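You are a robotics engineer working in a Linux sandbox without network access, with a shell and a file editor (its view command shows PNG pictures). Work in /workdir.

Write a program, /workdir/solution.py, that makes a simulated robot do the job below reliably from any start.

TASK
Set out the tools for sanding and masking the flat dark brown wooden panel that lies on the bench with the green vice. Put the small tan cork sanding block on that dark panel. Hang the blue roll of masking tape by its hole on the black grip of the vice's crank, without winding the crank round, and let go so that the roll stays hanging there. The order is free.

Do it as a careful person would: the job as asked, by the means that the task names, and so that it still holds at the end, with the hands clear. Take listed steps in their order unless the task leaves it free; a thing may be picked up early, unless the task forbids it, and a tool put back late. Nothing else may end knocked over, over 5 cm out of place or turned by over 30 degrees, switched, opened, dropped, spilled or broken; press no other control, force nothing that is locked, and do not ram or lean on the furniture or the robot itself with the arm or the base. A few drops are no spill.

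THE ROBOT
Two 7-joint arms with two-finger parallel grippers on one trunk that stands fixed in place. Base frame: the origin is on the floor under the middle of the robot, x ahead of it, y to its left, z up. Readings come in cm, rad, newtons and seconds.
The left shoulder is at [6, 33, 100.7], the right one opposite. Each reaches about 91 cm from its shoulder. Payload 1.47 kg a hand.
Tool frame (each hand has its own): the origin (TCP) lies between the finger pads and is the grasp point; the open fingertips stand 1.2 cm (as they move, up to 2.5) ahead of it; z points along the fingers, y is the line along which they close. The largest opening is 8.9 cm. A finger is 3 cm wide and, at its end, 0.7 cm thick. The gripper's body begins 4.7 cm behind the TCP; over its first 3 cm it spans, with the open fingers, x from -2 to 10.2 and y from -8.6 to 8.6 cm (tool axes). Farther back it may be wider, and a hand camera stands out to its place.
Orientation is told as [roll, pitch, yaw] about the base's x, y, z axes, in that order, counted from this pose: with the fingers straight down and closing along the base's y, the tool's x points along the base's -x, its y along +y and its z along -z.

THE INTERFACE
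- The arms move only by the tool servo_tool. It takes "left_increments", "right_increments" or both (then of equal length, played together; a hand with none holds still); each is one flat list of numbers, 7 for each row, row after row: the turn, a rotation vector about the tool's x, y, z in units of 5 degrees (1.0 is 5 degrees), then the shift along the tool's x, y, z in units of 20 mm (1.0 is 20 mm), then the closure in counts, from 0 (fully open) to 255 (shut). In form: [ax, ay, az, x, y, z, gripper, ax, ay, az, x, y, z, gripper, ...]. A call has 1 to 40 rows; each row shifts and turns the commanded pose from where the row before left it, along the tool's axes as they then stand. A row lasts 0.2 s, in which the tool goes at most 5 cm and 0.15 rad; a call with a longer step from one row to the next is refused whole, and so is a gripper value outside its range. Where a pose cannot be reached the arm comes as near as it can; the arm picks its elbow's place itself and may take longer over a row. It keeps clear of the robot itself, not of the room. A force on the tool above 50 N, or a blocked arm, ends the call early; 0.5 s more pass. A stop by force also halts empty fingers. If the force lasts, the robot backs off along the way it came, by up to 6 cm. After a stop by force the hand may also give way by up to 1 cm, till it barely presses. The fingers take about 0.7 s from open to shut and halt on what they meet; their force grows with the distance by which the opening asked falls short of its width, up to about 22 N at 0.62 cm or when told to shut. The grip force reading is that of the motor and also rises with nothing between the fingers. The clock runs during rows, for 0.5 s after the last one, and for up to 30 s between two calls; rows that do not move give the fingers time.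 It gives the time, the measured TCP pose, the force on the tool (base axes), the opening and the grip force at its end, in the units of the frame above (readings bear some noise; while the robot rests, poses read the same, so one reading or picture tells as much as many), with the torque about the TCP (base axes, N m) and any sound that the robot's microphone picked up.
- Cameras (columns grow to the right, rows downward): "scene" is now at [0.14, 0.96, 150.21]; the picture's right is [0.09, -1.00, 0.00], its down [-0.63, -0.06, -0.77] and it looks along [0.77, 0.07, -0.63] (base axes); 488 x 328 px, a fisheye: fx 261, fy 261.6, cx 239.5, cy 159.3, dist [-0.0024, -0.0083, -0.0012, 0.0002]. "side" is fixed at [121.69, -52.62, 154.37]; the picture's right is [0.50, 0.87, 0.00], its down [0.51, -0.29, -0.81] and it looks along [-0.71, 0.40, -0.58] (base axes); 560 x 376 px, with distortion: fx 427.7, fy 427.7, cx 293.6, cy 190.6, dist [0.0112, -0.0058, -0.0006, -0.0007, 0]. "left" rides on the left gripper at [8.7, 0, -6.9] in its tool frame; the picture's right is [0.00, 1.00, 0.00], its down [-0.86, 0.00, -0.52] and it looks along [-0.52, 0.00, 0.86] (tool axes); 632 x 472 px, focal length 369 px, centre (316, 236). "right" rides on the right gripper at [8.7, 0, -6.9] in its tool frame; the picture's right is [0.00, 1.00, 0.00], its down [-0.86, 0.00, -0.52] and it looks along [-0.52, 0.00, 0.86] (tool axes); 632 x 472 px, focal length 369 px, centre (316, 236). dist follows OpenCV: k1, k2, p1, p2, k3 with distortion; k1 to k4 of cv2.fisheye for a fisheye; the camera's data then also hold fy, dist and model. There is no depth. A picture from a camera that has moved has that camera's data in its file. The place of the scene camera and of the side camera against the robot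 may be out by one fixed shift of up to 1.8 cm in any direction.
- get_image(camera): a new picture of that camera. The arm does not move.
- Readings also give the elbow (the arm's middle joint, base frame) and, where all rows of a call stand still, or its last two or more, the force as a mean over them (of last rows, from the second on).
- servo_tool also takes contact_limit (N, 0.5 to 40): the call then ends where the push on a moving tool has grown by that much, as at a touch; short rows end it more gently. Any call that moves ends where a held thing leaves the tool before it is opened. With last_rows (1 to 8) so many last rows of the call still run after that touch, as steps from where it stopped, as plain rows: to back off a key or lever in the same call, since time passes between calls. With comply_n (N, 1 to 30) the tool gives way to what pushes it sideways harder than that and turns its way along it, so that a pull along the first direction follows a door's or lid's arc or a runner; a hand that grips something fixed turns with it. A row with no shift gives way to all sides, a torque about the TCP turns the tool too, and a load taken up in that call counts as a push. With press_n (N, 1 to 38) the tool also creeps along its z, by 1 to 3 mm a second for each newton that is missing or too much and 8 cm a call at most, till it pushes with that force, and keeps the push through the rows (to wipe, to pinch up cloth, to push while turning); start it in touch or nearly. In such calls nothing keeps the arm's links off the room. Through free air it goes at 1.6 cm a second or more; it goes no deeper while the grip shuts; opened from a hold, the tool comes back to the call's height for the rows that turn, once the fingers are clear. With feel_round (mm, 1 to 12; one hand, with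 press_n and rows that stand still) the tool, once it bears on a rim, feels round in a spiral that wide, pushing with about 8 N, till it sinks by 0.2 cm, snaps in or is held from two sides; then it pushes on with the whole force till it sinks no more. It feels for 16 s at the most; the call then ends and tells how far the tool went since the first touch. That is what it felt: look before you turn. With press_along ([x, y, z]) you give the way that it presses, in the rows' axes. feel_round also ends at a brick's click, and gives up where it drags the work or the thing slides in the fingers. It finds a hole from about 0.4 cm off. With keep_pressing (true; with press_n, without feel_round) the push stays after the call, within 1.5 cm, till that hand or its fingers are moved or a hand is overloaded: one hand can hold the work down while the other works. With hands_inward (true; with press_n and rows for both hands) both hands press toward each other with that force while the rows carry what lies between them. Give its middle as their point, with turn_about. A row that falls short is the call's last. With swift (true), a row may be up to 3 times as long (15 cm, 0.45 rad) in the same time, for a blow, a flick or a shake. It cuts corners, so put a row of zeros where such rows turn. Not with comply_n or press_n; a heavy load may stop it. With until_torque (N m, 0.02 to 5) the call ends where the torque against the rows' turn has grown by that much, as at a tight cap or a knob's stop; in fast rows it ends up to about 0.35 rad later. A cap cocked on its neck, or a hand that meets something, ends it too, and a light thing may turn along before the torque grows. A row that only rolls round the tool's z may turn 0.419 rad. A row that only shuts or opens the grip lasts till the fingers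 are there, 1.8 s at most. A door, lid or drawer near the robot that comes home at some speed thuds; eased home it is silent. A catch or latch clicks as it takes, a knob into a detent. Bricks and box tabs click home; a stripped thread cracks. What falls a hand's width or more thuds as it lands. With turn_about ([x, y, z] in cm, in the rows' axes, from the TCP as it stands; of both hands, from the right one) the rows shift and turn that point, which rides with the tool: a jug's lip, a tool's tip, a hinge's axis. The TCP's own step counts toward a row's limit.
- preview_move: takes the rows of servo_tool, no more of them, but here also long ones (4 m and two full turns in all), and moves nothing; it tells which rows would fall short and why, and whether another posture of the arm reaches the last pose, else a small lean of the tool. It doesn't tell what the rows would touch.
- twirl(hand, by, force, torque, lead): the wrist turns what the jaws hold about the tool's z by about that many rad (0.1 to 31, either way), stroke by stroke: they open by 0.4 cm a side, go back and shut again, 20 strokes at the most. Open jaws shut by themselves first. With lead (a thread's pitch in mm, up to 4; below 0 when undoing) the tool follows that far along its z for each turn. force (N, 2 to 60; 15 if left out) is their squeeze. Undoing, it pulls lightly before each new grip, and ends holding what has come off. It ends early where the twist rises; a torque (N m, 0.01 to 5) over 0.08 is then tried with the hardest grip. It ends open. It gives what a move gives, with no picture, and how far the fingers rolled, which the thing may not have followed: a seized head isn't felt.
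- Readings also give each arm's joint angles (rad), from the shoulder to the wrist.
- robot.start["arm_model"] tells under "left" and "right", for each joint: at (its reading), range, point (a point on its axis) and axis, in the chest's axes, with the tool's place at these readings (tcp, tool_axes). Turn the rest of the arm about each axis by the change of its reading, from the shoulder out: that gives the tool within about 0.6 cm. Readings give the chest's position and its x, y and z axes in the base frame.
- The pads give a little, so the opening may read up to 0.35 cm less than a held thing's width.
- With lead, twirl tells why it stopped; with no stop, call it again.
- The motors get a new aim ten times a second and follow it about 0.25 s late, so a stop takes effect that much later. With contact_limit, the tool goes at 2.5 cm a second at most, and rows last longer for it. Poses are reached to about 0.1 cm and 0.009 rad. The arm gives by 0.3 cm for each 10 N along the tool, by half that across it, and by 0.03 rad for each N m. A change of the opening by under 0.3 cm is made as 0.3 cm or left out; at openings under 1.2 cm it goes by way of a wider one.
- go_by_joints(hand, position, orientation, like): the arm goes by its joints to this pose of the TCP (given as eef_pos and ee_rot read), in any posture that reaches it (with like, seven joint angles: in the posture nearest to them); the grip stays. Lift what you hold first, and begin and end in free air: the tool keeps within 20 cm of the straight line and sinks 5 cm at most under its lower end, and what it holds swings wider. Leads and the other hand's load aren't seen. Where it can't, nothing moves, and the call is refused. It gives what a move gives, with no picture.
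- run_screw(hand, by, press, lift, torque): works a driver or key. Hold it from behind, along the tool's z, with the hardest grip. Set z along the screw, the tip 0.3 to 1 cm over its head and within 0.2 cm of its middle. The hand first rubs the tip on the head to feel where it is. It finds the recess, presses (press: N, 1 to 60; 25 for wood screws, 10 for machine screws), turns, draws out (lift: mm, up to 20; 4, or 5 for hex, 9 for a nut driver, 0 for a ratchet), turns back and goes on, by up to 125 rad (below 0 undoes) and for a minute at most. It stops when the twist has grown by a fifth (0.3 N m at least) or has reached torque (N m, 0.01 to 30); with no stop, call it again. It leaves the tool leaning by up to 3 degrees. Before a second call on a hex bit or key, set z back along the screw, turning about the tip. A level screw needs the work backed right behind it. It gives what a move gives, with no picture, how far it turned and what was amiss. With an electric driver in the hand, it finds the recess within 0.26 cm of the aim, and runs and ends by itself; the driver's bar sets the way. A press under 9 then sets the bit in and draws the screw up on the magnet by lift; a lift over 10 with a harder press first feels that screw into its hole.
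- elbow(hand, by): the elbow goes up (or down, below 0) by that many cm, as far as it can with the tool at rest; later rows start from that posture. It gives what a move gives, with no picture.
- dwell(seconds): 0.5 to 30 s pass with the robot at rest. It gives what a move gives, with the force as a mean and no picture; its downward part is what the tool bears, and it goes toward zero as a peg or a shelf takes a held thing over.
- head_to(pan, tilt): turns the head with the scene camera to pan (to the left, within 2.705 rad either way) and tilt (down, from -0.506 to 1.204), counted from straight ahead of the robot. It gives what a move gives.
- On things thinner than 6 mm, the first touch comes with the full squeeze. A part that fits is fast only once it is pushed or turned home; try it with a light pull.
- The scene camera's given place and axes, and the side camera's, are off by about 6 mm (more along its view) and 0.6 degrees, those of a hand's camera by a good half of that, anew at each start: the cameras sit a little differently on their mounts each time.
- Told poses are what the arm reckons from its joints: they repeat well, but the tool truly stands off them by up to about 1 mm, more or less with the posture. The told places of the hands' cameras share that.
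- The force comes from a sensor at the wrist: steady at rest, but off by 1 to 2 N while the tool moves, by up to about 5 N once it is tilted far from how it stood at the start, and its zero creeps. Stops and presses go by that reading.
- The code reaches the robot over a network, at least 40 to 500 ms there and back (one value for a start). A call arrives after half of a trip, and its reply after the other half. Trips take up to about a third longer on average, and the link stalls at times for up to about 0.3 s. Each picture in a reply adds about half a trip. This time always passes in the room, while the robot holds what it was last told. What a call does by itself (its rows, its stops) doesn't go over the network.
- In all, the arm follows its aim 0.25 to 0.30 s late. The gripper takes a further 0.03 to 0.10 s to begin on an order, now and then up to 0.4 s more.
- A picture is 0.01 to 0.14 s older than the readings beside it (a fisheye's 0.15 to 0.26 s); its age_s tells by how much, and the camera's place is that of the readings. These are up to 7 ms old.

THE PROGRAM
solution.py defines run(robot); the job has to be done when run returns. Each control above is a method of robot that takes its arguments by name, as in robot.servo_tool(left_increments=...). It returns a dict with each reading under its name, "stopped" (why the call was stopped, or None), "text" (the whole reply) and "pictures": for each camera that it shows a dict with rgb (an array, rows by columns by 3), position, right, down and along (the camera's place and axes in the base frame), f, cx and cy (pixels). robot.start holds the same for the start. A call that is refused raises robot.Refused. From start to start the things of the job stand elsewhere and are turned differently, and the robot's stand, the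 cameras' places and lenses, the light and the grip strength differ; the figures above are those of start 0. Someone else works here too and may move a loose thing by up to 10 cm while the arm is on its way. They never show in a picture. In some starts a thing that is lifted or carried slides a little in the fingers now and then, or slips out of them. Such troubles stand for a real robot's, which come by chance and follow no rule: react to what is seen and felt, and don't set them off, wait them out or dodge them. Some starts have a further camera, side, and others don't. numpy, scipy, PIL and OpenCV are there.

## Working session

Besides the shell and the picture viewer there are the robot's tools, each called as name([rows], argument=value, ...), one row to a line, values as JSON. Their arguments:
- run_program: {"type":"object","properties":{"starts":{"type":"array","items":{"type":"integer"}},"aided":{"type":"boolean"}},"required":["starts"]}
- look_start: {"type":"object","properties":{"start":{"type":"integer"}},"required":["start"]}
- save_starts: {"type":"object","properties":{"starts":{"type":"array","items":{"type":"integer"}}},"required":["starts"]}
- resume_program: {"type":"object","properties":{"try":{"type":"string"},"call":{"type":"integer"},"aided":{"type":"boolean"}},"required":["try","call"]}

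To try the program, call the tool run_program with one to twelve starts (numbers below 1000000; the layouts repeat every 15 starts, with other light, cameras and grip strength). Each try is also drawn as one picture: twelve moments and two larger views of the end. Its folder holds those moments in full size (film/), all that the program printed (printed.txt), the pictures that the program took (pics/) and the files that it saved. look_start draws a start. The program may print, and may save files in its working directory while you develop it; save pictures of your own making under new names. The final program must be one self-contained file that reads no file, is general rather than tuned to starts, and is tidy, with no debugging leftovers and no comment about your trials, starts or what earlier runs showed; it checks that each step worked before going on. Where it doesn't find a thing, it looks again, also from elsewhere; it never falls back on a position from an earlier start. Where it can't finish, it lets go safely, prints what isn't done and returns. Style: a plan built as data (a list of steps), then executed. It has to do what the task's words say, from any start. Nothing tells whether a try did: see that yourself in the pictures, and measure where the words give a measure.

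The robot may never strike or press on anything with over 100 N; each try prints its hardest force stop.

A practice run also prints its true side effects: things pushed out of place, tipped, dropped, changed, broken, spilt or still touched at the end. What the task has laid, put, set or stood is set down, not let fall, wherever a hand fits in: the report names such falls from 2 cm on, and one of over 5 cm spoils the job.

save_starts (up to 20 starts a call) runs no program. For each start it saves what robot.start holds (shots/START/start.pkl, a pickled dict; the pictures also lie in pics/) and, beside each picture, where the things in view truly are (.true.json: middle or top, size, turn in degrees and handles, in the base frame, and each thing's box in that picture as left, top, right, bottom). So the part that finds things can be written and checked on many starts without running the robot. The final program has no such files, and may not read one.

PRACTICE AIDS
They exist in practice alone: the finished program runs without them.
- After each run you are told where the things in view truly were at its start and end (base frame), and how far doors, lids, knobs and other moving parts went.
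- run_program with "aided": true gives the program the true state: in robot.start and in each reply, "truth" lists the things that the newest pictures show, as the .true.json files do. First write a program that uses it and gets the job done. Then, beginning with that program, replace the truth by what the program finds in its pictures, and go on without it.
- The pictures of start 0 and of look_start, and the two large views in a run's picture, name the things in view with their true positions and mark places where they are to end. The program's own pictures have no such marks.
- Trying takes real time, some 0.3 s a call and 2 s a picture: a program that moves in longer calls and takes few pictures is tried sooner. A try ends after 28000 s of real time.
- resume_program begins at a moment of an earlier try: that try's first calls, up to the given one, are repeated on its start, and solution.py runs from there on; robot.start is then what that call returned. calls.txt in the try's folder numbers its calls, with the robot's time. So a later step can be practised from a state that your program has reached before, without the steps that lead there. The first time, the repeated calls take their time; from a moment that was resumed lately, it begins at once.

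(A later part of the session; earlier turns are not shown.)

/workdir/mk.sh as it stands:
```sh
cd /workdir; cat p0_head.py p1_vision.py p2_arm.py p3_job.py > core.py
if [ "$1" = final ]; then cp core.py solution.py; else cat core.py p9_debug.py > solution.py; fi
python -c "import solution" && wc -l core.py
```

```bash
cd /workdir && sed -n 1,280p p3_job.py
```

```text
# ---------------------------------------------------------------- choosing grasps and places

Grasp = namedtuple("Grasp", "cost hand opening hold")
Handling = namedtuple("Handling", "grasps width release")


def hand_at(pinch, yaw, lean, lowest, width):
    """The hand whose pads, shut to this width, hold the point pinch and reach down to the height lowest."""
    axes = leaning(yaw, lean)
    height = lowest + fingertip(width) * np.cos(lean) + 1.5 * abs(np.sin(lean))
    return Pose(at_height(pinch - 0.8 * axes[:, 2], height), axes)


def block_grasps(block):
    """Across the block's width: from either end, off its middle, slanted to it, leaning, or by its upper part."""
    foot, width = block.p[2] - BLOCK_SIZE[2] / 2, BLOCK_SIZE[1]
    fits = [(OPEN, 0), (OPEN, -0.14), (OPEN, 0.14), (OPEN, -0.28), (OPEN, 0.28), (7.4, 0)]
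    for end, (opening, slant), offset, lean, high in product(
            (block.yaw, block.yaw + np.pi), fits, (0, -1.5, 1.5, -3, 3, 4), np.arange(8) * 0.135, (0, 1.3)):
        pinch = block.p - offset * heading(end)
        hand = hand_at(pinch, end + slant, lean, foot + 0.5 + high, width)
        held = level(pinch + offset * heading(end + slant), end + slant)
        cost = 2 * lean + 0.15 * offset ** 2 + 8 * abs(slant) + 0.8 * (OPEN - opening) + 2.5 * high
        yield Grasp(cost, hand, opening, hand.inverse().times(held))


def roll_grasps(roll):
    """By the roll's wall, with the hole to the left of the fingers."""
    foot, wall = roll.p[2] - ROLL_WIDTH / 2, (ROLL_RADIUS + ROLL_HOLE) / 2
    for yaw, opening, lean in product(np.arange(36) * np.pi / 18, (4.6, 3.4), np.arange(8) * 0.13):
        hand = hand_at(roll.p - wall * heading(yaw + np.pi / 2), yaw, lean, foot + 0.3, 2.0)
        yield Grasp(6 * lean + (4.6 - opening), hand, opening, hand.inverse().times(level(roll.p, yaw)))


HANDLING = {"block": Handling(block_grasps, BLOCK_SIZE[1], OPEN), "roll": Handling(roll_grasps, 1.95, 4.0)}


def strain(arm, hands, body, obstacles, blocked):
    """What speaks against each of these poses of the hand: little room, a long reach, a twisted wrist, a past block."""
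    hands = stacked(hands)
    stretch = arm.stretch(hands)
    twist = np.abs(wrap(yaw_of(hands.R[:, :, 1].T) + np.pi / 2 - yaw_of((hands.p - arm.shoulder).T)))
    cost = np.where((stretch <= REACH) & (twist < 2.5), 0.6 * twist + 0.5 * np.maximum(stretch - REACH + 2, 0), np.inf)
    usable = np.isfinite(cost)
    room = obstacles.room(arm, Pose(hands.p[usable], hands.R[usable]), body)
    cost[usable] += 2 * np.maximum(1.8 - room, 0) + 8 * np.maximum(0.3 - room, 0)
    for hand in blocked:
        apart = np.linalg.norm(hands.p - hand.p, axis=1) + 5 * np.linalg.norm(hands.R - hand.R, axis=(1, 2))
        cost += 10 * ramp(apart, 5.0, 0.0)
    return cost


def panel_margin(panel, block):
    """How far the block's outline stays inside the panel's."""
    return np.min(PANEL_SIZE[:2] / 2 - np.abs(panel.local(block.points(corners(BLOCK_SIZE)))[:, :2]))


def panel_spots(panel):
    """Poses of the block on the panel, each with a cost."""
    height = (PANEL_SIZE[2] + BLOCK_SIZE[2]) / 2
    for x, y, yaw in product((0, -2.5, 2.5, -5, 5), (0, -1.5, 1.5, -3, 3), np.arange(24) * np.pi / 12):
        spot = panel.times(level([x, y, height], yaw))
        margin = panel_margin(panel, spot)
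        if margin > 0.9:
            yield 0.3 * np.hypot(x, y) + 1.5 * max(2.0 - margin, 0), spot


# Where the roll's middle goes, counted from the grip's: towards the vice, to the left and up.
BESIDE_GRIP = np.array([-8.0, -7.5, -1.1])
BEFORE_GRIP = np.array([-7.5, -0.2, -1.1])
ROUND_GRIP = np.array([-0.2, -0.2, -1.1])
ON_GRIP = np.array([-0.2, 0.0, GRIP_RADIUS - ROLL_HOLE])


def roll_tilt(hold):
    """The turn about the closing line between the held roll's axis and the fingers."""
    return np.arctan2(hold.R[0, 2], -hold.R[2, 2])


# ---------------------------------------------------------------- the job

class Job:
    """What the robot knows of the bench, and what it holds."""

    FREE_AIR = BENCH_Z + 26
    DETOUR = 14.0
    SWEEP = [(0.0, 70), (-0.5, 70), (-1.0, 70), (-0.7, 50), (-0.1, 50), (-0.3, 90), (-0.8, 90), (-1.4, 65)]

    def __init__(self, robot):
        self.robot = robot
        self.right, self.left = Arm(robot, "right"), Arm(robot, "left")
        self.arm = self.left
        self.map = BenchMap()
        self.things = {}
        self.rough_grip = None
        self.held, self.hold = None, None
        self.hanging = False
        self.blocked = []
        ahead = 75 * heading(yaw_of(self.left.pose.p + self.right.pose.p))
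        self.sweep_start = min(self.right.bearing(ahead) + 0.5, 0.85)

    # Getting about.

    def obstacles(self, floor, without=None):
        return self.map.obstacles({name: pose for name, pose in self.things.items() if name != without}, floor)

    def travel(self, goal):
        body = hand_balls(self.arm.opening)
        if self.held:
            body = np.vstack([body, balls(self.hold.points(SHAPES[self.held].hulls[0]))])
        self.arm.move(*route(self.arm, goal, body, self.obstacles(-np.inf)))

    def rise(self, least=FREE_AIR + 2):
        hand = self.arm.pose
        if hand.p[2] < least:
            self.travel(self.arm.within_reach(Pose(at_height(hand.p, least + 3), hand.R)))

    def fly(self, goal):
        """Takes the empty hand to a pose above the bench; in free air it goes by the joints, which eases the posture."""
        if goal.p[2] > self.FREE_AIR:
            with suppress(FellShort):
                self.rise()
        if not (min(goal.p[2], self.arm.pose.p[2]) > self.FREE_AIR and self.arm.swing(goal)):
            self.travel(goal)

    def use(self, arm):
        if arm is not self.arm:
            self.fly(self.arm.rest)
            self.arm = arm

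    # Looking.

    def floor_under(self, name, place):
        """The height on which the thing lies at this place: the bench, the panel, or its edge."""
        if name == "panel" or "panel" not in self.things:
            return BENCH_Z
        outside = np.max(np.abs(self.things["panel"].local(place)[:2]) - PANEL_SIZE[:2] / 2)
        return BENCH_Z + PANEL_SIZE[2] * (1.0 if outside < 0 else 0.5 if outside < 2.5 else 0.0)

    def find(self, view, name, near, within):
        floor = self.floor_under(name, near)
        pose = find_lying(view, name, near, within, floor)
        if pose is not None and self.floor_under(name, pose.p) != floor:
            pose = find_lying(view, name, pose.p, 4, self.floor_under(name, pose.p))
        return pose

    def find_again(self, view, name):
        """A known thing's pose: by its outline if that still fits where it was, else from a search round that place."""
        last = self.things[name]
        height = self.floor_under(name, last.p) + LYING[name].height / 2
        fit = fit_lying(view, name, level(at_height(last.p, height), last.yaw), 0.75)
        return self.find(view, name, last.p, 12) if fit is None else fit.pose

    def survey(self, target, distance, lean=0.65, sought=None):
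        """Looks at a place from above, brings the map up to date and returns the names of the things seen.

        The sought thing is forgotten if it does not show.
        """
        self.fly(self.arm.viewpoint(at_height(target, BENCH_Z), distance, lean=lean))
        if self.arm.opening < OPEN - 0.1:
            self.arm.grip(OPEN)
        view, seen = self.arm.look(), []
        for name in [name for name in LYING if not (name == "roll" and self.hanging)]:
            pose = self.find_again(view, name) if name in self.things else None
            if pose is None and (name == sought or name not in self.things):
                self.things.pop(name, None)
                pose = self.find(view, name, target, 45)
            if pose is not None:
                self.things[name] = pose
                seen.append(name)
        if self.rough_grip is None:
            self.rough_grip = find_vice(view)
        self.map.add(view, self.things)
        return seen

    def search(self, words, found):
        """Sweeps the right hand's camera over all that the arm can reach until found() holds."""
        for swing, radius in self.SWEEP:
            if found():
                return
            self.use(self.right)
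            self.survey(self.right.shoulder + radius * heading(self.sweep_start + swing), 54, 0.8)
        if not found():
            raise Missing(f"the {words} is nowhere to be seen")

    def measure_hold(self):
        """Finds how the held thing now lies in the fingers."""
        if abs(self.arm.opening - HANDLING[self.held].width) > 0.6:
            raise Trouble(f"the {self.held} does not lie square in the fingers")
        hand = self.arm.pose
        fit = fit_outline(self.arm.look(), SHAPES[self.held], hand.times(self.hold), [1.5, 0.2, 0.8, 0, 0.15, 0],
                          (2.5, 1.5, 1.0, 0.6, 0.4, 0.3))
        if fit.support < 0.5:
            raise Trouble(f"the {self.held} does not show where the fingers should have it")
        self.hold = hand.inverse().times(fit.pose)

    # Choosing.

    def best_place(self, arm, name, hold, spots, obstacles):
        """The cost and the hand's pose for the best of these spots."""
        hands = [spot.times(hold.inverse()) for _, spot in spots]
        body = np.vstack([hand_balls(HANDLING[name].width, HANDLING[name].release),
                          balls(hold.points(SHAPES[name].hulls[0]))])
        costs = np.array([cost for cost, _ in spots]) + strain(arm, hands, body, obstacles, self.blocked)
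        return costs.min(), hands[costs.argmin()]

    def best_grasp(self, name, arms):
        """The arm and the grasp that serve best for taking the thing and for what is to be done with it."""
        thing, handling = self.things[name], HANDLING[name]
        grasps = list(handling.grasps(thing))
        obstacles = self.obstacles(self.floor_under(name, thing.p), without=name)
        options = []
        for arm, opening in product(arms, {grasp.opening for grasp in grasps}):
            some = [grasp for grasp in grasps if grasp.opening == opening]
            costs = strain(arm, [g.hand for g in some], hand_balls(opening, handling.width), obstacles, self.blocked)
            gripped = np.array([g.hand.times(g.hold).points(SHAPES[name].hulls[0]) for g in some])
            costs += 5 * np.maximum(0.8 - obstacles.distance(gripped).min(1), 0) + 3 * (arm is self.left)
            options += [(cost + grasp.cost, arm, grasp) for cost, grasp in zip(costs, some)]
        spots = list(panel_spots(self.things["panel"])) if name == "block" else None
        above_panel = self.obstacles(BENCH_Z + PANEL_SIZE[2], without=name)
        best, least, later = None, np.inf, {}
        for cost, arm, grasp in sorted(options, key=lambda option: option[0]):
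            if cost >= least:
                break
            key = (arm.side, *grasp.hold.p.round(1))
            if key not in later and name == "block":
                later[key] = min(self.best_place(arm, name, grasp.hold, spots, above_panel)[0], self.DETOUR)
            elif key not in later:
                later[key] = 0 if self.can_hang(arm, grasp.hold) else self.DETOUR
            if cost + later[key] < least:
                best, least = (arm, grasp), cost + later[key]
        if best is None:
            raise Trouble(f"the {name} lies out of reach")
        return best

    def can_hang(self, arm, hold):
        return arm is self.right and abs(roll_tilt(hold)) < 0.33

    def hand_at_grip(self, place, dip=0.0):
        """The hand that holds the roll at this place by the grip: upright, or with the fingers dipped."""
        grip = self.things["grip"]
        axes = leaning(grip.yaw, np.pi / 2 - dip + np.clip(roll_tilt(self.hold), -0.3, 0.15))
        return Pose(grip.points(place) - axes @ self.hold.p, axes)

    # Putting down.

    def set_down(self, spots, floor):
        """Carries the held thing to the best of these spots, lowers it till it touches, and lets go."""
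        arm, name = self.arm, self.held
        obstacles = self.obstacles(floor)
        for _ in range(2):
            cost, planned = self.best_place(arm, name, self.hold, spots, obstacles)
            if cost > self.DETOUR + 4:
                raise Trouble(f"this hold leaves no way to put the {name} there")
            spot = planned.times(self.hold)
            self.travel(arm.within_reach(planned.raised(2.5)))
            self.measure_hold()
            hand = spot.times(self.hold.inverse())
            if arm.stretch(hand) < REACH + 0.5 and hand.gap(planned)[1] < 0.1:
                break
        hand = arm.within_reach(hand)
        arm.move(arm.within_reach(hand.raised(2.0)))
        beyond = floor - BENCH_Z + 1.0
        if (arm.feel(hand.raised(-beyond), 4.0, beyond + 0.6, 0.3) or 0) > beyond + 1.0:
            self.blocked.append(hand)
            raise Trouble(f"something is in the way under the {name}")
        self.let_go()

    def still_holds(self):
        if self.held and self.arm.grip(0) < 0.8:
            self.things[self.held], self.held = level(self.arm.pose.times(self.hold).p, 0), None
        return self.held is not None

    def let_go(self):
        name = self.held
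        self.things[name] = self.arm.pose.times(self.hold)
        self.held = None
        if self.arm.grip(HANDLING[name].release) < HANDLING[name].width + 0.8:
```

```bash
cd /workdir && sed -n 280,520p p3_job.py; cat p9_debug.py
```

```text
        if self.arm.grip(HANDLING[name].release) < HANDLING[name].width + 0.8:
            raise Trouble("the fingers do not open")

    def bench_spots(self):
        """Free poses of the held thing on the bench; they cost least close by and where the right arm works well."""
        here, obstacles = self.arm.pose.p, self.obstacles(BENCH_Z)
        places = Grid(here, 45, 3.0).points(BENCH_Z + LYING[self.held].height / 2).reshape(-1, 3)
        room = obstacles.distance(places)
        if "grip" in self.things:
            room = np.minimum(room, self.things["grip"].local(places)[:, 0] - BENCH_EDGE - 1)
        return [(0.04 * np.linalg.norm(place - here) + 0.3 * max(np.linalg.norm(place - self.right.shoulder) - 66, 0)
                 + 0.3 * max(9 - gap, 0) + abs(np.sin(twist)), level(place, self.right.bearing(place) + twist))
                for place, gap in zip(places, room) if gap > 5.5 for twist in np.arange(12) * np.pi / 6]

    def recover(self):
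        """Leaves the hand empty and above the things; what it still holds is set down on the bench."""
        arm = self.arm
        for _ in range(3):
            try:
                if self.still_holds():
                    self.set_down(self.bench_spots(), BENCH_Z)
                if arm.pose.p[2] < BENCH_Z + 8:
                    arm.move(arm.within_reach(arm.pose.raised(8)))
                return
            except (Trouble, self.robot.Refused) as trouble:
                print(f"While making safe: {trouble}")


# ---------------------------------------------------------------- the steps

def make_room(job):
    """Takes both hands up and the left arm out of the way."""
    for arm in (job.right, job.left):
        job.arm = arm
        job.rise(job.FREE_AIR + 5)
    job.use(job.right)


def measure_grip(job):
    """Finds the vice, and then its crank's grip from close by."""
    if "grip" in job.things:
        return
    job.search("vice", lambda: job.rough_grip is not None)
    job.use(job.right)
    guess = job.rough_grip
    for distance, aside, lean in [(34, 0, 0.85), (27, 0, 0.9), (30, 0.4, 0.7), (27, 0, 0.9), (30, -0.3, 0.95)]:
        job.fly(job.arm.viewpoint(guess.points([4, 0, 0]), distance, guess.yaw + aside, lean))
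        grip = find_grip(job.arm.look(), guess)
        if grip is not None:
            distance, angle = grip.gap(guess)
            if guess is not job.rough_grip and distance < 1.2 and angle < 0.1:
                job.things["grip"] = grip
                return
            guess = grip
    job.rough_grip = None
    raise Trouble("the crank's grip is not to be made out")


def locate(job, name, arm=None):
    """Looks at a thing from above, where it was last seen or else wherever it shows.  Returns all that was seen."""
    for _ in range(3):
        job.search(name, lambda: name in job.things)
        job.use(arm or job.right)
        last = job.things[name]
        seen = job.survey(last.p, 42, sought=name)
        if name in seen and np.linalg.norm(job.things[name].p - last.p) < 12:
            return seen
    raise Trouble(f"the {name} does not show from close by")


def choose_arm(job, name):
    arm, _ = job.best_grasp(name, [job.right, job.left])
    if arm is not job.arm:
        locate(job, name, arm)


def pick_up(job, name):
    """Comes down on the thing, checking on the way that it still lies there, grips it and lifts it a little."""
    arm, grasp = job.best_grasp(name, [job.arm])
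    thing, hand = job.things[name], grasp.hand
    arm.grip(grasp.opening)
    for go, height in ((job.travel, 10.0), (arm.move, 3.8)):
        go(arm.within_reach(hand.raised(height)))
        seen = job.find_again(arm.look(), name)
        if seen is None:
            raise Trouble(f"the {name} is no longer there")
        seen = job.things[name] = level(seen.p, thing.yaw + wrap(seen.yaw - thing.yaw, np.pi))
        distance, angle = seen.gap(thing)
        if distance > 1.2 or angle > 0.1:
            raise Trouble(f"the {name} has moved")
        thing, hand = seen, seen.times(thing.inverse()).times(hand)
    arm.move(arm.within_reach(hand.raised(3.5)))
    short = arm.feel(hand, 4.0, 0.5)
    if short is not None:
        if short > 0.8:
            job.blocked.append(hand)
            raise Trouble(f"the hand met something on its way down to the {name}")
        arm.move(arm.pose.raised(0.3))
    if abs(arm.grip(0) - HANDLING[name].width) > 0.6:
        arm.grip(grasp.opening)
        raise Trouble(f"the fingers missed the {name}")
    job.held, job.hold = name, arm.pose.inverse().times(hand).times(grasp.hold)
    del job.things[name]
    hand, hold = arm.pose, job.hold
    arm.move(arm.within_reach(hand.raised(2.5)), speed=0.5)
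    job.measure_hold()
    if hand.times(job.hold).p[2] < hand.times(hold).p[2] - 1.0:
        arm.feel(hand, 4.0, 3.0, 0.3)
        job.let_go()
        raise Trouble(f"the {name} slid down in the fingers")


def lay_on_panel(job):
    job.set_down(list(panel_spots(job.things["panel"])), BENCH_Z + PANEL_SIZE[2])


def check_on_panel(job):
    if "panel" not in locate(job, "block"):
        locate(job, "panel")
    if panel_margin(job.things["panel"], job.things["block"]) < 0.3:
        raise Trouble("the block does not lie wholly on the panel")


def carry_to_grip(job):
    """Brings the roll upright before the grip, and lines its hole up with it."""
    if not job.can_hang(job.arm, job.hold):
        raise Trouble("this hold does not serve for hanging the roll")
    job.travel(job.hand_at_grip(BESIDE_GRIP, 0.7))
    job.arm.raise_elbow()
    job.arm.move(job.hand_at_grip(BEFORE_GRIP))
    job.measure_hold()
    job.arm.move(job.hand_at_grip(BEFORE_GRIP))


def hang_on_grip(job):
    """Passes the roll's hole over the grip, lowers the roll till the grip bears it, lets go and draws back."""
    arm, inward = job.arm, job.things["grip"].R[:, 0]
    try:
        short = arm.feel(job.hand_at_grip(ROUND_GRIP), 4.0)
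        if short is not None and short > 0.8:
            raise Trouble("the roll met something before it was on the grip")
        job.measure_hold()
        place = ON_GRIP - [0 if short is None else short + 0.2, 0, 1.0]
        short = arm.feel(job.hand_at_grip(place), 3.0, 1.4, 0.1)
        if short is None or short > 2.0:
            raise Trouble("the grip does not bear the roll where it should")
        job.let_go()
    except Trouble:
        if job.still_holds():
            before = job.hand_at_grip(BEFORE_GRIP)
            arm.move(Pose(at_height(arm.pose.p, before.p[2]), arm.pose.R), before, speed=0.4)
            raise
        arm.grip(HANDLING["roll"].release)
    arm.move(Pose(arm.pose.p - 8.5 * inward, arm.pose.R), speed=0.4)


def check_hanging(job):
    """Looks for the roll round the grip, from where the hand is and then from above."""
    grip = job.things["grip"]
    expected = Pose(grip.points([0, 0, GRIP_RADIUS - ROLL_HOLE]), leaning(grip.yaw, np.pi / 2))
    job.robot.dwell(seconds=1.5)
    for viewpoint in (None, job.arm.viewpoint(grip.p, 26, grip.yaw + 0.4, 1.0)):
        if viewpoint is not None:
            job.travel(viewpoint)
        fit = fit_outline(job.arm.look(), SHAPES["roll"], expected, [0.5, 0.5, 2, 0.15, 0.15, 0], (2.5, 1.5, 0.8, 0.4))
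        off = np.abs(expected.local(fit.pose.p))
        if fit.seen > 0.4 and fit.support > 0.55 and max(off[:2]) < 1.2 and off[2] < GRIP_LENGTH / 2 - 0.5:
            job.things["roll"], job.hanging = fit.pose, True
            return
    raise Trouble("the roll does not hang on the grip")


def clear_hands(job):
    job.fly(job.arm.rest)


# ---------------------------------------------------------------- the plan

Goal = namedtuple("Goal", "words tries otherwise", defaults=[None])
Step = namedtuple("Step", "goal action arguments", defaults=[()])

READY = Goal("get ready and find the vice", 2)
BLOCK_ON_PANEL = Goal("put the cork block on the dark panel", 9)
ROLL_ON_GRIP = Goal("hang the roll of tape on the crank's grip", 9)
BLOCK_STAYS = Goal("see that the block still lies on the panel", 1, otherwise=BLOCK_ON_PANEL)
HANDS_CLEAR = Goal("take the hands clear", 2)

PLAN = [
    Step(READY, make_room),
    Step(READY, measure_grip),
    Step(BLOCK_ON_PANEL, locate, ["panel"]),
    Step(BLOCK_ON_PANEL, locate, ["block"]),
    Step(BLOCK_ON_PANEL, choose_arm, ["block"]),
    Step(BLOCK_ON_PANEL, pick_up, ["block"]),
    Step(BLOCK_ON_PANEL, lay_on_panel),
    Step(BLOCK_ON_PANEL, check_on_panel),
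    Step(ROLL_ON_GRIP, measure_grip),
    Step(ROLL_ON_GRIP, locate, ["roll"]),
    Step(ROLL_ON_GRIP, choose_arm, ["roll"]),
    Step(ROLL_ON_GRIP, pick_up, ["roll"]),
    Step(ROLL_ON_GRIP, carry_to_grip),
    Step(ROLL_ON_GRIP, hang_on_grip),
    Step(ROLL_ON_GRIP, check_hanging),
    Step(BLOCK_STAYS, check_on_panel),
    Step(HANDS_CLEAR, clear_hands),
]


def pursue(job, goal):
    """Takes a goal's steps in turn; where one fails, makes safe and begins them again.  Tells whether all worked."""
    for _ in range(goal.tries):
        try:
            for step in PLAN:
                if step.goal is goal:
                    step.action(job, *step.arguments)
            return True
        except (Trouble, job.robot.Refused) as trouble:
            print(f"While trying to {goal.words}: {trouble}")
            job.recover()
            if isinstance(trouble, Missing):
                break
    return goal.otherwise is not None and pursue(job, goal.otherwise)


def run(robot):
    job, done = Job(robot), {}
    for goal in dict.fromkeys(step.goal for step in PLAN):
        done[goal.otherwise or goal] = pursue(job, goal)
    for goal, worked in done.items():
        print(("Done: " if worked else "NOT DONE: ") + goal.words)


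# ======== development harness
import pickle as _pk, builtins as _b, io as _io, time as _time, traceback as _tb
np.set_printoptions(precision=2, suppress=True, linewidth=200)
_LOG, _OUT, _TAG = [], _io.StringIO(), ['']
def _say(*a): _b.print(*a, file=_OUT)
def print(*a): _b.print(*a); _say('>>>', *a)
def _state(s):
    r, h = s.reading, s.side
    return f"t={r['clock']} {h[0]} p={s.pose.p} yl={np.array(yaw_and_lean(s.pose.R))} q={np.array(r[h+'_joint angles'])} F={r[h+'_ft_force']} w={s.opening} {(r['stopped'] or '')[:90]} {r.get('sound','') or ''}"
def _wrap(cls, name, show):
    f = getattr(cls, name)
    def g(s, *a, **k):
        out = None
        try:
            out = f(s, *a, **k); return out
        finally:
            try: show(s, out, *a, **k)
            except Exception as e: _say('dbg', repr(e))
    setattr(cls, name, g)
_wrap(Arm, 'move', lambda s, o, *p, **k: _say('  move', _state(s), 'err', s.pose.p - p[-1].p, 'top', round(max(q.p[2] for q in p), 1)))
_wrap(Arm, 'look', lambda s, o: _LOG[-1].update(reading={k: v for k, v in s.reading.items() if k.startswith(s.side + '_')}))
_wrap(Arm, 'swing', lambda s, o, p: _say('  swing', o, _state(s)))
_wrap(Arm, 'raise_elbow', lambda s, o: _say('  elbow', _state(s)))
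_wrap(Arm, 'grip', lambda s, o, w: _say('  grip', w, o))
_wrap(Job, 'measure_hold', lambda s, o: _say('  hold', s.hold.p, 'tilt', round(roll_tilt(s.hold), 2)))
_wrap(Job, 'survey', lambda s, o, *a, **k: _say('  survey', o, {n: (p.p, round(np.degrees(p.yaw))) for n, p in s.things.items()}))
_wrap(Job, 'best_grasp', lambda s, o, n, a: len(a) == 1 and (_say('  grasp', o[0].side, round(o[1].cost, 1), o[1].hand.p, np.array(yaw_and_lean(o[1].hand.R)), o[1].opening, o[1].hold.p),
      _LOG.append(dict(tag='map', heights=np.float16(s.map.heights), things={k: tuple(v) for k, v in s.things.items()}, hand=tuple(o[1].hand), opening=o[1].opening))))
_fit = fit_outline
def fit_outline(view, shape, guess, slack, *a):
    f = _fit(view, shape, guess, slack, *a)
    if shape is not OPEN_FINGERS: _say('      fit', shape.colour, f.pose.p, round(np.degrees(f.pose.yaw)), 'sup %.2f seen %.2f' % f[1:])
    return f
class _Robot:
    def __init__(s, robot): s._r = robot
    def __getattr__(s, n): return getattr(s._r, n)
    def get_image(s, camera):
        r = s._r.get_image(camera=camera); pic = dict(r['pictures'][camera]); pic['rgb'] = cv2.imencode('.png', pic['rgb'])[1]
        T = r.get('truth') or []; T = T['things'] if isinstance(T, dict) else T
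        _say('    look', len(_LOG), [(t['name'][:4], t['centre'], t['yaw'], t['tilt']) for t in T if t['name'] in ('cork sanding block', 'masking tape', 'walnut top panel')])
        _LOG.append(dict(tag=f'{len(_LOG)} {_TAG[0]}', pic=pic, side=camera, truth={t['name']: t for t in T}, reading={k: v for k, v in r.items() if k.startswith(camera + '_')}))
        return r
def _traced(action):
    def g(job, *a):
        _TAG[0] = action.__name__ + ' ' + ' '.join(a); _say('==', _TAG[0], round(_time.process_time(), 1)); return action(job, *a)
    return g
PLAN = [s._replace(action=_traced(s.action)) for s in PLAN]
_run = run
def run(robot):
    try: _run(_Robot(robot))
    except BaseException: _say(_tb.format_exc()); raise
    finally: _pk.dump(_LOG, open('log.pkl', 'wb')); open('out.txt', 'w').write(_OUT.getvalue().replace('array', '').replace('np.float64', ''))
```

```bash
cd /workdir && sed -i 's/BLOCK_STAYS = Goal("see that the block still lies on the panel", 1,/BLOCK_STAYS = Goal("see that the block still lies on the panel", 2,/' p3_job.py && sh mk.sh && awk 'length>120{print FILENAME": "FNR": "length}' p0_head.py p1_vision.py p2_arm.py p3_job.py
```

```text
1175 core.py
p1_vision.py: 85: 121
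p1_vision.py: 195: 122
p2_arm.py: 178: 124
p2_arm.py: 199: 121
p2_arm.py: 203: 121
p3_job.py: 121: 121
```

run_program(starts=[151,152,153,155,156,159,160,161,162,163], aided=true)

```text
start 151: the program ran to its end; ended at 112 s after 65 calls; force stops 0; side effects: none; picture: runs/017_start151/film.png
truly, at the start (base frame, cm): cork sanding block middle [79.8, -7.1, 89.7], turned -121.0 degrees; walnut top panel middle [77.4, -30.4, 88.9], turned 76.0 degrees; masking tape middle [59.7, -7.9, 89.2], turned 103.0 degrees; bench vice crank middle [44.9, 20.0, 97.3], turned to 0.0 degrees (shut 0.0, open 2400.0); bench vice jaw middle [52.8, 20.0, 95.4], slid to 0.0 (shut 0.0, open 6.0); wooden dowel middle [53.5, -26.6, 88.7], turned -90.0 degrees; parts bin middle [57.5, -27.3, 91.6], turned -90.0 degrees; wooden dowel middle [57.0, -27.7, 88.7], turned -90.0 degrees; brass spike middle [53.5, -37.7, 89.5], turned -90.0 degrees; wooden dowel middle [60.5, -27.9, 88.7], turned -90.0 degrees; parts bin middle [57.5, -37.8, 91.6], turned -90.0 degrees; brass spike middle [57.0, -37.8, 89.5], turned -90.0 degrees; brass spike middle [60.5, -37.6, 89.5], turned -90.0 degrees; rubber foot middle [53.5, -48.3, 88.8], turned -90.0 degrees; parts bin middle [57.5, -48.3, 91.6], turned -90.0 degrees
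truly, at the end (base frame, cm): cork sanding block middle [77.3, -30.2, 91.5], turned -105.0 degrees; walnut top panel middle [77.4, -30.4, 88.9], turned 76.0 degrees; masking tape middle [42.9, 20.0, 97.3], turned 89.0 degrees; first woofer screw middle [68.3, -64.4, 104.3], slid to 0.0 (shut 0.0, open 1.4); rubber foot middle [53.5, -48.3, 88.8], turned -90.0 degrees; parts bin middle [57.5, -48.3, 91.6], turned -90.0 degrees; rubber foot middle [57.0, -48.9, 88.8], turned -90.0 degrees; brass spike middle [53.5, -37.7, 89.5], turned -90.0 degrees; bench vice crank middle [44.9, 20.0, 97.3], turned to 0.0 degrees (shut 0.0, open 2400.0)
truly, parts that move: bench vice crank turns from 0 (shut) to 2400 (open) degrees: 0 at the start, 0 to 0 on the way, 0 at the end; bench vice jaw slides from 0 (shut) to 60 (open) mm: 0 at the start, 0 to 0 on the way, 0 at the end; first woofer screw slides from 0 (shut) to 14 (open) mm: 0 at the start, 0 to 0 on the way, 0 at the end
Done: get ready and find the vice
Done: put the cork block on the dark panel
Done: hang the roll of tape on the crank's grip
Done: take the hands clear

start 152: the program ran to its end; ended at 370 s after 253 calls; force stops 0; side effects: none; picture: runs/017_start152/film.png
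truly, at the start (base frame, cm): cork sanding block middle [87.4, -14.3, 89.7], turned -67.0 degrees; walnut top panel middle [80.2, -37.7, 88.9], turned 87.0 degrees; masking tape middle [65.8, -13.9, 89.2], turned 20.0 degrees; bench vice crank middle [49.9, 10.0, 97.3], turned to 0.0 degrees (shut 0.0, open 2400.0); bench vice jaw middle [57.8, 10.0, 95.4], slid to 0.0 (shut 0.0, open 6.0); wooden dowel middle [58.5, -38.6, 88.7], turned -90.0 degrees; parts bin middle [62.5, -39.3, 91.6], turned -90.0 degrees; wooden dowel middle [62.0, -39.7, 88.7], turned -90.0 degrees; wooden dowel middle [65.5, -39.9, 88.7], turned -90.0 degrees; brass spike middle [58.5, -49.7, 89.5], turned -90.0 degrees; brass spike middle [62.0, -49.8, 89.5], turned -90.0 degrees; parts bin middle [62.5, -49.8, 91.6], turned -90.0 degrees
truly, at the end (base frame, cm): cork sanding block middle [87.4, -14.3, 89.7], turned -67.0 degrees; walnut top panel middle [80.2, -37.7, 88.9], turned 87.0 degrees; masking tape middle [49.0, 10.0, 97.2], turned 84.0 degrees; brass spike middle [58.5, -49.7, 89.5], turned -90.0 degrees
truly, parts that move: bench vice crank turns from 0 (shut) to 2400 (open) degrees: 0 at the start, 0 to 0 on the way, 0 at the end; bench vice jaw slides from 0 (shut) to 60 (open) mm: 0 at the start, 0 to 0 on the way, 0 at the end; first woofer screw slides from 0 (shut) to 14 (open) mm: 0 at the start, 0 to 0 on the way, 0 at the end; second woofer screw slides from 0 (shut) to 14 (open) mm: 0 at the start, 0 to 0 on the way, 0 at the end
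While trying to put the cork block on the dark panel: the panel is nowhere to be seen
While trying to hang the roll of tape on the crank's grip: the roll has moved
While trying to hang the roll of tape on the crank's grip: the grip does not bear the roll where it should
While trying to see that the block still lies on the panel: the block does not lie wholly on the panel
While trying to see that the block still lies on the panel: the block does not lie wholly on the panel
While trying to put the cork block on the dark panel: the panel does not show from close by
While trying to put the cork block on the dark panel: the panel does not show from close by
While trying to put the cork block on the dark panel: the panel does not show from close by
While trying to put the cork block on the dark panel: the panel does not show from close by
While trying to put the cork block on the dark panel: the panel does not show from close by
While trying to put the cork block on the dark panel: the panel does not show from close by
While trying to put the cork block on the dark panel: the panel does not show from close by
While trying to put the cork block on the dark panel: the panel is nowhere to be seen
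Done: get ready and find the vice
NOT DONE: put the cork block on the dark panel
Done: hang the roll of tape on the crank's grip
Done: take the hands clear

start 153: the program ran to its end; ended at 99 s after 65 calls; force stops 0; side effects: none; picture: runs/017_start153/film.png
truly, at the start (base frame, cm): cork sanding block middle [84.7, -14.6, 89.7], turned -124.0 degrees; walnut top panel middle [86.4, -44.7, 88.9], turned 93.0 degrees; masking tape middle [68.2, 2.0, 89.2], turned 87.0 degrees; bench vice crank middle [49.9, 15.0, 97.3], turned to 0.0 degrees (shut 0.0, open 2400.0); bench vice jaw middle [57.8, 15.0, 95.4], slid to 0.0 (shut 0.0, open 6.0); wooden dowel middle [58.5, -31.2, 88.7], turned -90.0 degrees; parts bin middle [62.5, -31.9, 91.6], turned -90.0 degrees; wooden dowel middle [62.0, -32.3, 88.7], turned -90.0 degrees; wooden dowel middle [65.5, -32.5, 88.7], turned -90.0 degrees; parts bin middle [62.5, -42.4, 91.6], turned -90.0 degrees
truly, at the end (base frame, cm): cork sanding block middle [86.3, -44.9, 91.5], turned -87.0 degrees; walnut top panel middle [86.4, -44.7, 88.9], turned 93.0 degrees; masking tape middle [47.9, 15.0, 97.3], turned 88.0 degrees; rubber foot middle [58.5, -52.9, 88.8], turned -90.0 degrees
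truly, parts that move: bench vice crank turns from 0 (shut) to 2400 (open) degrees: 0 at the start, 0 to 0 on the way, 0 at the end; bench vice jaw slides from 0 (shut) to 60 (open) mm: 0 at the start, 0 to 0 on the way, 0 at the end; fourth woofer screw slides from 0 (shut) to 14 (open) mm: 0 at the start, 0 to 0 on the way, 0 at the end; third woofer screw slides from 0 (shut) to 14 (open) mm: 0 at the start, 0 to 0 on the way, 0 at the end
Done: get ready and find the vice
Done: put the cork block on the dark panel
Done: hang the roll of tape on the crank's grip
Done: take the hands clear

start 155: the program ran to its end; ended at 107 s after 65 calls; force stops 0; side effects: none; picture: runs/017_start155/film.png
truly, at the start (base frame, cm): cork sanding block middle [82.1, 2.7, 89.7], turned 79.0 degrees; walnut top panel middle [78.7, -16.8, 88.9], turned 96.0 degrees; masking tape middle [59.2, -3.6, 89.2], turned 62.0 degrees; bench vice crank middle [44.9, 20.0, 97.3], turned to 0.0 degrees (shut 0.0, open 2400.0); bench vice jaw middle [52.8, 20.0, 95.4], slid to 0.0 (shut 0.0, open 6.0); wooden dowel middle [53.5, -17.5, 88.7], turned -90.0 degrees; parts bin middle [57.5, -18.2, 91.6], turned -90.0 degrees; wooden dowel middle [57.0, -18.6, 88.7], turned -90.0 degrees; wooden dowel middle [60.5, -18.8, 88.7], turned -90.0 degrees; brass spike middle [53.5, -28.6, 89.5], turned -90.0 degrees; parts bin middle [57.5, -28.7, 91.6], turned -90.0 degrees; brass spike middle [57.0, -28.7, 89.5], turned -90.0 degrees; brass spike middle [60.5, -28.5, 89.5], turned -90.0 degrees; rubber foot middle [53.5, -39.2, 88.8], turned -90.0 degrees; parts bin middle [57.5, -39.2, 91.6], turned -90.0 degrees; rubber foot middle [57.0, -39.8, 88.8], turned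 -90.0 degrees
truly, at the end (base frame, cm): cork sanding block middle [78.7, -16.6, 91.5], turned 141.0 degrees; walnut top panel middle [78.7, -16.8, 88.9], turned 96.0 degrees; masking tape middle [43.1, 20.0, 97.2], turned 88.0 degrees; rubber foot middle [53.5, -39.2, 88.8], turned -90.0 degrees; bench vice crank middle [44.9, 20.0, 97.3], turned to 0.0 degrees (shut 0.0, open 2400.0)
truly, parts that move: bench vice crank turns from 0 (shut) to 2400 (open) degrees: 0 at the start, 0 to 0 on the way, 0 at the end; bench vice jaw slides from 0 (shut) to 60 (open) mm: 0 at the start, 0 to 0 on the way, 0 at the end
Done: get ready and find the vice
Done: put the cork block on the dark panel
Done: hang the roll of tape on the crank's grip
Done: take the hands clear

start 156: the program ran to its end; ended at 102 s after 65 calls; force stops 0; side effects: none; picture: runs/017_start156/film.png
truly, at the start (base frame, cm): cork sanding block middle [76.1, 4.3, 89.7], turned -60.0 degrees; walnut top panel middle [80.8, -17.9, 88.9], turned 95.0 degrees; masking tape middle [60.5, -3.4, 89.2], turned 138.0 degrees; bench vice crank middle [44.9, 15.0, 97.3], turned to 0.0 degrees (shut 0.0, open 2400.0); wooden dowel middle [53.5, -18.5, 88.7], turned -90.0 degrees; bench vice jaw middle [52.8, 15.0, 95.4], slid to 0.0 (shut 0.0, open 6.0); parts bin middle [57.5, -19.2, 91.6], turned -90.0 degrees; wooden dowel middle [57.0, -19.6, 88.7], turned -90.0 degrees; brass spike middle [53.5, -29.6, 89.5], turned -90.0 degrees; wooden dowel middle [60.5, -19.8, 88.7], turned -90.0 degrees; brass spike middle [57.0, -29.7, 89.5], turned -90.0 degrees; parts bin middle [57.5, -29.7, 91.6], turned -90.0 degrees; brass spike middle [60.5, -29.5, 89.5],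 turned -90.0 degrees; rubber foot middle [53.5, -40.2, 88.8], turned -90.0 degrees; parts bin middle [57.5, -40.2, 91.6], turned -90.0 degrees; rubber foot middle [57.0, -40.8, 88.8], turned -90.0 degrees
truly, at the end (base frame, cm): cork sanding block middle [80.7, -18.3, 91.5], turned -85.0 degrees; walnut top panel middle [80.8, -17.9, 88.9], turned 95.0 degrees; masking tape middle [42.7, 15.0, 97.2], turned 89.0 degrees; rubber foot middle [53.5, -40.2, 88.8], turned -90.0 degrees; parts bin middle [57.5, -40.2, 91.6], turned -90.0 degrees
truly, parts that move: bench vice crank turns from 0 (shut) to 2400 (open) degrees: 0 at the start, 0 to 0 on the way, 0 at the end; bench vice jaw slides from 0 (shut) to 60 (open) mm: 0 at the start, 0 to 0 on the way, 0 at the end
Done: get ready and find the vice
Done: put the cork block on the dark panel
Done: hang the roll of tape on the crank's grip
Done: take the hands clear

start 159: the program ran to its end; ended at 131 s after 76 calls; force stops 0; side effects: none; picture: runs/017_start159/film.png
truly, at the start (base frame, cm): cork sanding block middle [82.7, -7.0, 89.7], turned 106.0 degrees; walnut top panel middle [82.5, -28.0, 88.9], turned -90.0 degrees; masking tape middle [65.7, 6.5, 89.2], turned 142.0 degrees; bench vice crank middle [44.9, 20.0, 97.3], turned to 0.0 degrees (shut 0.0, open 2400.0); bench vice jaw middle [52.8, 20.0, 95.4], slid to 0.0 (shut 0.0, open 6.0); wooden dowel middle [58.0, -23.3, 88.7], turned -90.0 degrees; parts bin middle [62.0, -24.0, 91.6], turned -90.0 degrees; wooden dowel middle [61.5, -24.4, 88.7], turned -90.0 degrees; wooden dowel middle [65.0, -24.6, 88.7], turned -90.0 degrees; parts bin middle [62.0, -34.5, 91.6], turned -90.0 degrees; rubber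 foot middle [58.0, -45.0, 88.8], turned -90.0 degrees
truly, at the end (base frame, cm): cork sanding block middle [82.7, -28.1, 91.5], turned 135.0 degrees; walnut top panel middle [82.5, -28.0, 88.9], turned -90.0 degrees; masking tape middle [42.8, 20.0, 97.3], turned 90.0 degrees; first woofer screw middle [68.3, -64.4, 104.3], slid to 0.0 (shut 0.0, open 1.4); bench vice crank middle [44.9, 20.0, 97.3], turned to 0.0 degrees (shut 0.0, open 2400.0)
truly, parts that move: bench vice crank turns from 0 (shut) to 2400 (open) degrees: 0 at the start, 0 to 0 on the way, 0 at the end; bench vice jaw slides from 0 (shut) to 60 (open) mm: 0 at the start, 0 to 0 on the way, 0 at the end; first woofer screw slides from 0 (shut) to 14 (open) mm: 0 at the start, 0 to 0 on the way, 0 at the end
While trying to put the cork block on the dark panel: the block has moved
Done: get ready and find the vice
Done: put the cork block on the dark panel
Done: hang the roll of tape on the crank's grip
Done: take the hands clear

start 160: the program ran to its end; ended at 121 s after 77 calls; force stops 0; side effects: none; picture: runs/017_start160/film.png
truly, at the start (base frame, cm): cork sanding block middle [93.1, -12.4, 89.7], turned 98.0 degrees; walnut top panel middle [77.1, -33.6, 88.9], turned 99.0 degrees; masking tape middle [68.8, -9.4, 89.2], turned -133.0 degrees; bench vice crank middle [44.9, 15.0, 97.3], turned to 0.0 degrees (shut 0.0, open 2400.0); bench vice jaw middle [52.8, 15.0, 95.4], slid to 0.0 (shut 0.0, open 6.0); wooden dowel middle [53.5, -23.7, 88.7], turned -90.0 degrees; parts bin middle [57.5, -24.4, 91.6], turned -90.0 degrees; wooden dowel middle [57.0, -24.8, 88.7], turned -90.0 degrees; brass spike middle [53.5, -34.8, 89.5], turned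 -90.0 degrees; parts bin middle [57.5, -34.9, 91.6], turned -90.0 degrees; brass spike middle [57.0, -34.9, 89.5], turned -90.0 degrees; wooden dowel middle [60.5, -25.0, 88.7], turned -90.0 degrees; brass spike middle [60.5, -34.7, 89.5], turned -90.0 degrees; rubber foot middle [53.5, -45.4, 88.8], turned -90.0 degrees; parts bin middle [57.5, -45.4, 91.6], turned -90.0 degrees; rubber foot middle [57.0, -46.0, 88.8], turned -90.0 degrees
truly, at the end (base frame, cm): cork sanding block middle [78.5, -33.3, 91.5], turned 25.0 degrees; walnut top panel middle [77.1, -33.6, 88.9], turned 99.0 degrees; masking tape middle [43.0, 15.0, 97.2], turned -90.0 degrees; rubber foot middle [53.5, -45.4, 88.8], turned -90.0 degrees; parts bin middle [57.5, -45.4, 91.6], turned -90.0 degrees; rubber foot middle [57.0, -46.0, 88.8], turned -90.0 degrees
truly, parts that move: bench vice crank turns from 0 (shut) to 2400 (open) degrees: 0 at the start, 0 to 0 on the way, 0 at the end; bench vice jaw slides from 0 (shut) to 60 (open) mm: 0 at the start, 0 to 0 on the way, 0 at the end; fourth woofer screw slides from 0 (shut) to 14 (open) mm: 0 at the start, 0 to 0 on the way, 0 at the end
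While trying to hang the roll of tape on the crank's grip: the roll has moved
Done: get ready and find the vice
Done: put the cork block on the dark panel
Done: hang the roll of tape on the crank's grip
Done: take the hands clear

start 161: the program ran to its end; ended at 132 s after 84 calls; force stops 0; side effects: none; picture: runs/017_start161/film.png
truly, at the start (base frame, cm): cork sanding block middle [82.1, -0.5, 89.7], turned -70.0 degrees; walnut top panel middle [84.7, -20.2, 88.9], turned -89.0 degrees; masking tape middle [65.3, -2.9, 89.2], turned 115.0 degrees; bench vice crank middle [49.9, 20.0, 97.3], turned to 0.0 degrees (shut 0.0, open 2400.0); bench vice jaw middle [57.8, 20.0, 95.4], slid to 0.0 (shut 0.0, open 6.0); wooden dowel middle [58.5, -18.5, 88.7], turned -90.0 degrees; brass spike middle [58.5, -29.6, 89.5], turned -90.0 degrees; parts bin middle [62.5, -19.2, 91.6], turned -90.0 degrees; wooden dowel middle [62.0, -19.6, 88.7], turned -90.0 degrees; brass spike middle [62.0, -29.7, 89.5], turned -90.0 degrees; parts bin middle [62.5, -29.7, 91.6], turned -90.0 degrees; wooden dowel middle [65.5, -19.8, 88.7], turned -90.0 degrees; brass spike middle [65.5, -29.5, 89.5], turned -90.0 degrees; rubber foot middle [58.5, -40.2, 88.8], turned -90.0 degrees; parts bin middle [62.5, -40.2, 91.6], turned -90.0 degrees; rubber foot middle [62.0, -40.8, 88.8], turned -90.0 degrees
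truly, at the end (base frame, cm): cork sanding block middle [84.6, -20.1, 91.5], turned -89.0 degrees; walnut top panel middle [84.7, -20.2, 88.9], turned -89.0 degrees; masking tape middle [48.1, 20.0, 97.3], turned 90.0 degrees
truly, parts that move: bench vice crank turns from 0 (shut) to 2400 (open) degrees: 0 at the start, 0 to 0 on the way, 0 at the end; bench vice jaw slides from 0 (shut) to 60 (open) mm: 0 at the start, 0 to 0 on the way, 0 at the end
While trying to put the cork block on the dark panel: stopped in row 10 (right hand): the held thing left the tool; the commanded pose is now the measured one
Done: get ready and find the vice
Done: put the cork block on the dark panel
Done: hang the roll of tape on the crank's grip
Done: take the hands clear

start 162: the program ran to its end; ended at 112 s after 65 calls; force stops 0; side effects: none; picture: runs/017_start162/film.png
truly, at the start (base frame, cm): cork sanding block middle [74.7, 4.2, 89.7], turned 98.0 degrees; walnut top panel middle [77.0, -19.1, 88.9], turned -105.0 degrees; masking tape middle [56.1, 6.7, 89.2], turned -95.0 degrees; bench vice crank middle [44.9, 20.0, 97.3], turned to 0.0 degrees (shut 0.0, open 2400.0); bench vice jaw middle [52.8, 20.0, 95.4], slid to 0.0 (shut 0.0, open 6.0); wooden dowel middle [53.5, -16.2, 88.7], turned -90.0 degrees; parts bin middle [57.5, -16.9, 91.6], turned -90.0 degrees; wooden dowel middle [57.0, -17.3, 88.7], turned -90.0 degrees; brass spike middle [53.5, -27.3, 89.5], turned -90.0 degrees; wooden dowel middle [60.5, -17.5, 88.7], turned -90.0 degrees; brass spike middle [57.0, -27.4, 89.5], turned -90.0 degrees; parts bin middle [57.5, -27.4, 91.6], turned -90.0 degrees; brass spike middle [60.5, -27.2, 89.5], turned -90.0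 degrees; rubber foot middle [53.5, -37.9, 88.8], turned -90.0 degrees; parts bin middle [57.5, -37.9, 91.6], turned -90.0 degrees; rubber foot middle [57.0, -38.5, 88.8], turned -90.0 degrees
truly, at the end (base frame, cm): cork sanding block middle [76.8, -18.7, 91.5], turned 75.0 degrees; walnut top panel middle [77.0, -19.1, 88.9], turned -105.0 degrees; masking tape middle [43.0, 20.0, 97.2], turned -91.0 degrees; rubber foot middle [53.5, -37.9, 88.8], turned -90.0 degrees; bench vice crank middle [44.9, 20.0, 97.3], turned to 0.0 degrees (shut 0.0, open 2400.0)
truly, parts that move: bench vice crank turns from 0 (shut) to 2400 (open) degrees: 0 at the start, 0 to 0 on the way, 0 at the end; bench vice jaw slides from 0 (shut) to 60 (open) mm: 0 at the start, 0 to 0 on the way, 0 at the end
Done: get ready and find the vice
Done: put the cork block on the dark panel
Done: hang the roll of tape on the crank's grip
Done: take the hands clear

start 163: the program ran to its end; ended at 157 s after 100 calls; force stops 0; side effects: none; picture: runs/017_start163/film.png
truly, at the start (base frame, cm): cork sanding block middle [90.0, -7.4, 89.7], turned -86.0 degrees; walnut top panel middle [84.3, -30.4, 88.9], turned 74.0 degrees; masking tape middle [67.0, -1.1, 89.2], turned 4.0 degrees; bench vice crank middle [49.9, 15.0, 97.3], turned to 0.0 degrees (shut 0.0, open 2400.0); bench vice jaw middle [57.8, 15.0, 95.4], slid to 0.0 (shut 0.0, open 6.0); wooden dowel middle [58.5, -20.0, 88.7], turned -90.0 degrees; parts bin middle [62.5, -20.7, 91.6], turned -90.0 degrees; wooden dowel middle [62.0, -21.1, 88.7], turned -90.0 degrees; brass spike middle [58.5, -31.1, 89.5], turned -90.0 degrees; parts bin middle [62.5, -31.2, 91.6], turned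 -90.0 degrees; wooden dowel middle [65.5, -21.3, 88.7], turned -90.0 degrees; brass spike middle [62.0, -31.2, 89.5], turned -90.0 degrees
truly, at the end (base frame, cm): cork sanding block middle [84.2, -30.2, 91.5], turned -47.0 degrees; walnut top panel middle [84.3, -30.4, 88.9], turned 74.0 degrees; masking tape middle [47.9, 15.0, 97.2], turned -89.0 degrees
truly, parts that move: bench vice crank turns from 0 (shut) to 2400 (open) degrees: 0 at the start, 0 to 0 on the way, 0 at the end; bench vice jaw slides from 0 (shut) to 60 (open) mm: 0 at the start, 0 to 0 on the way, 0 at the end
While trying to put the cork block on the dark panel: the block slid down in the fingers
While trying to put the cork block on the dark panel: the block slid down in the fingers
Done: get ready and find the vice
Done: put the cork block on the dark panel
Done: hang the roll of tape on the crank's grip
Done: take the hands clear
```

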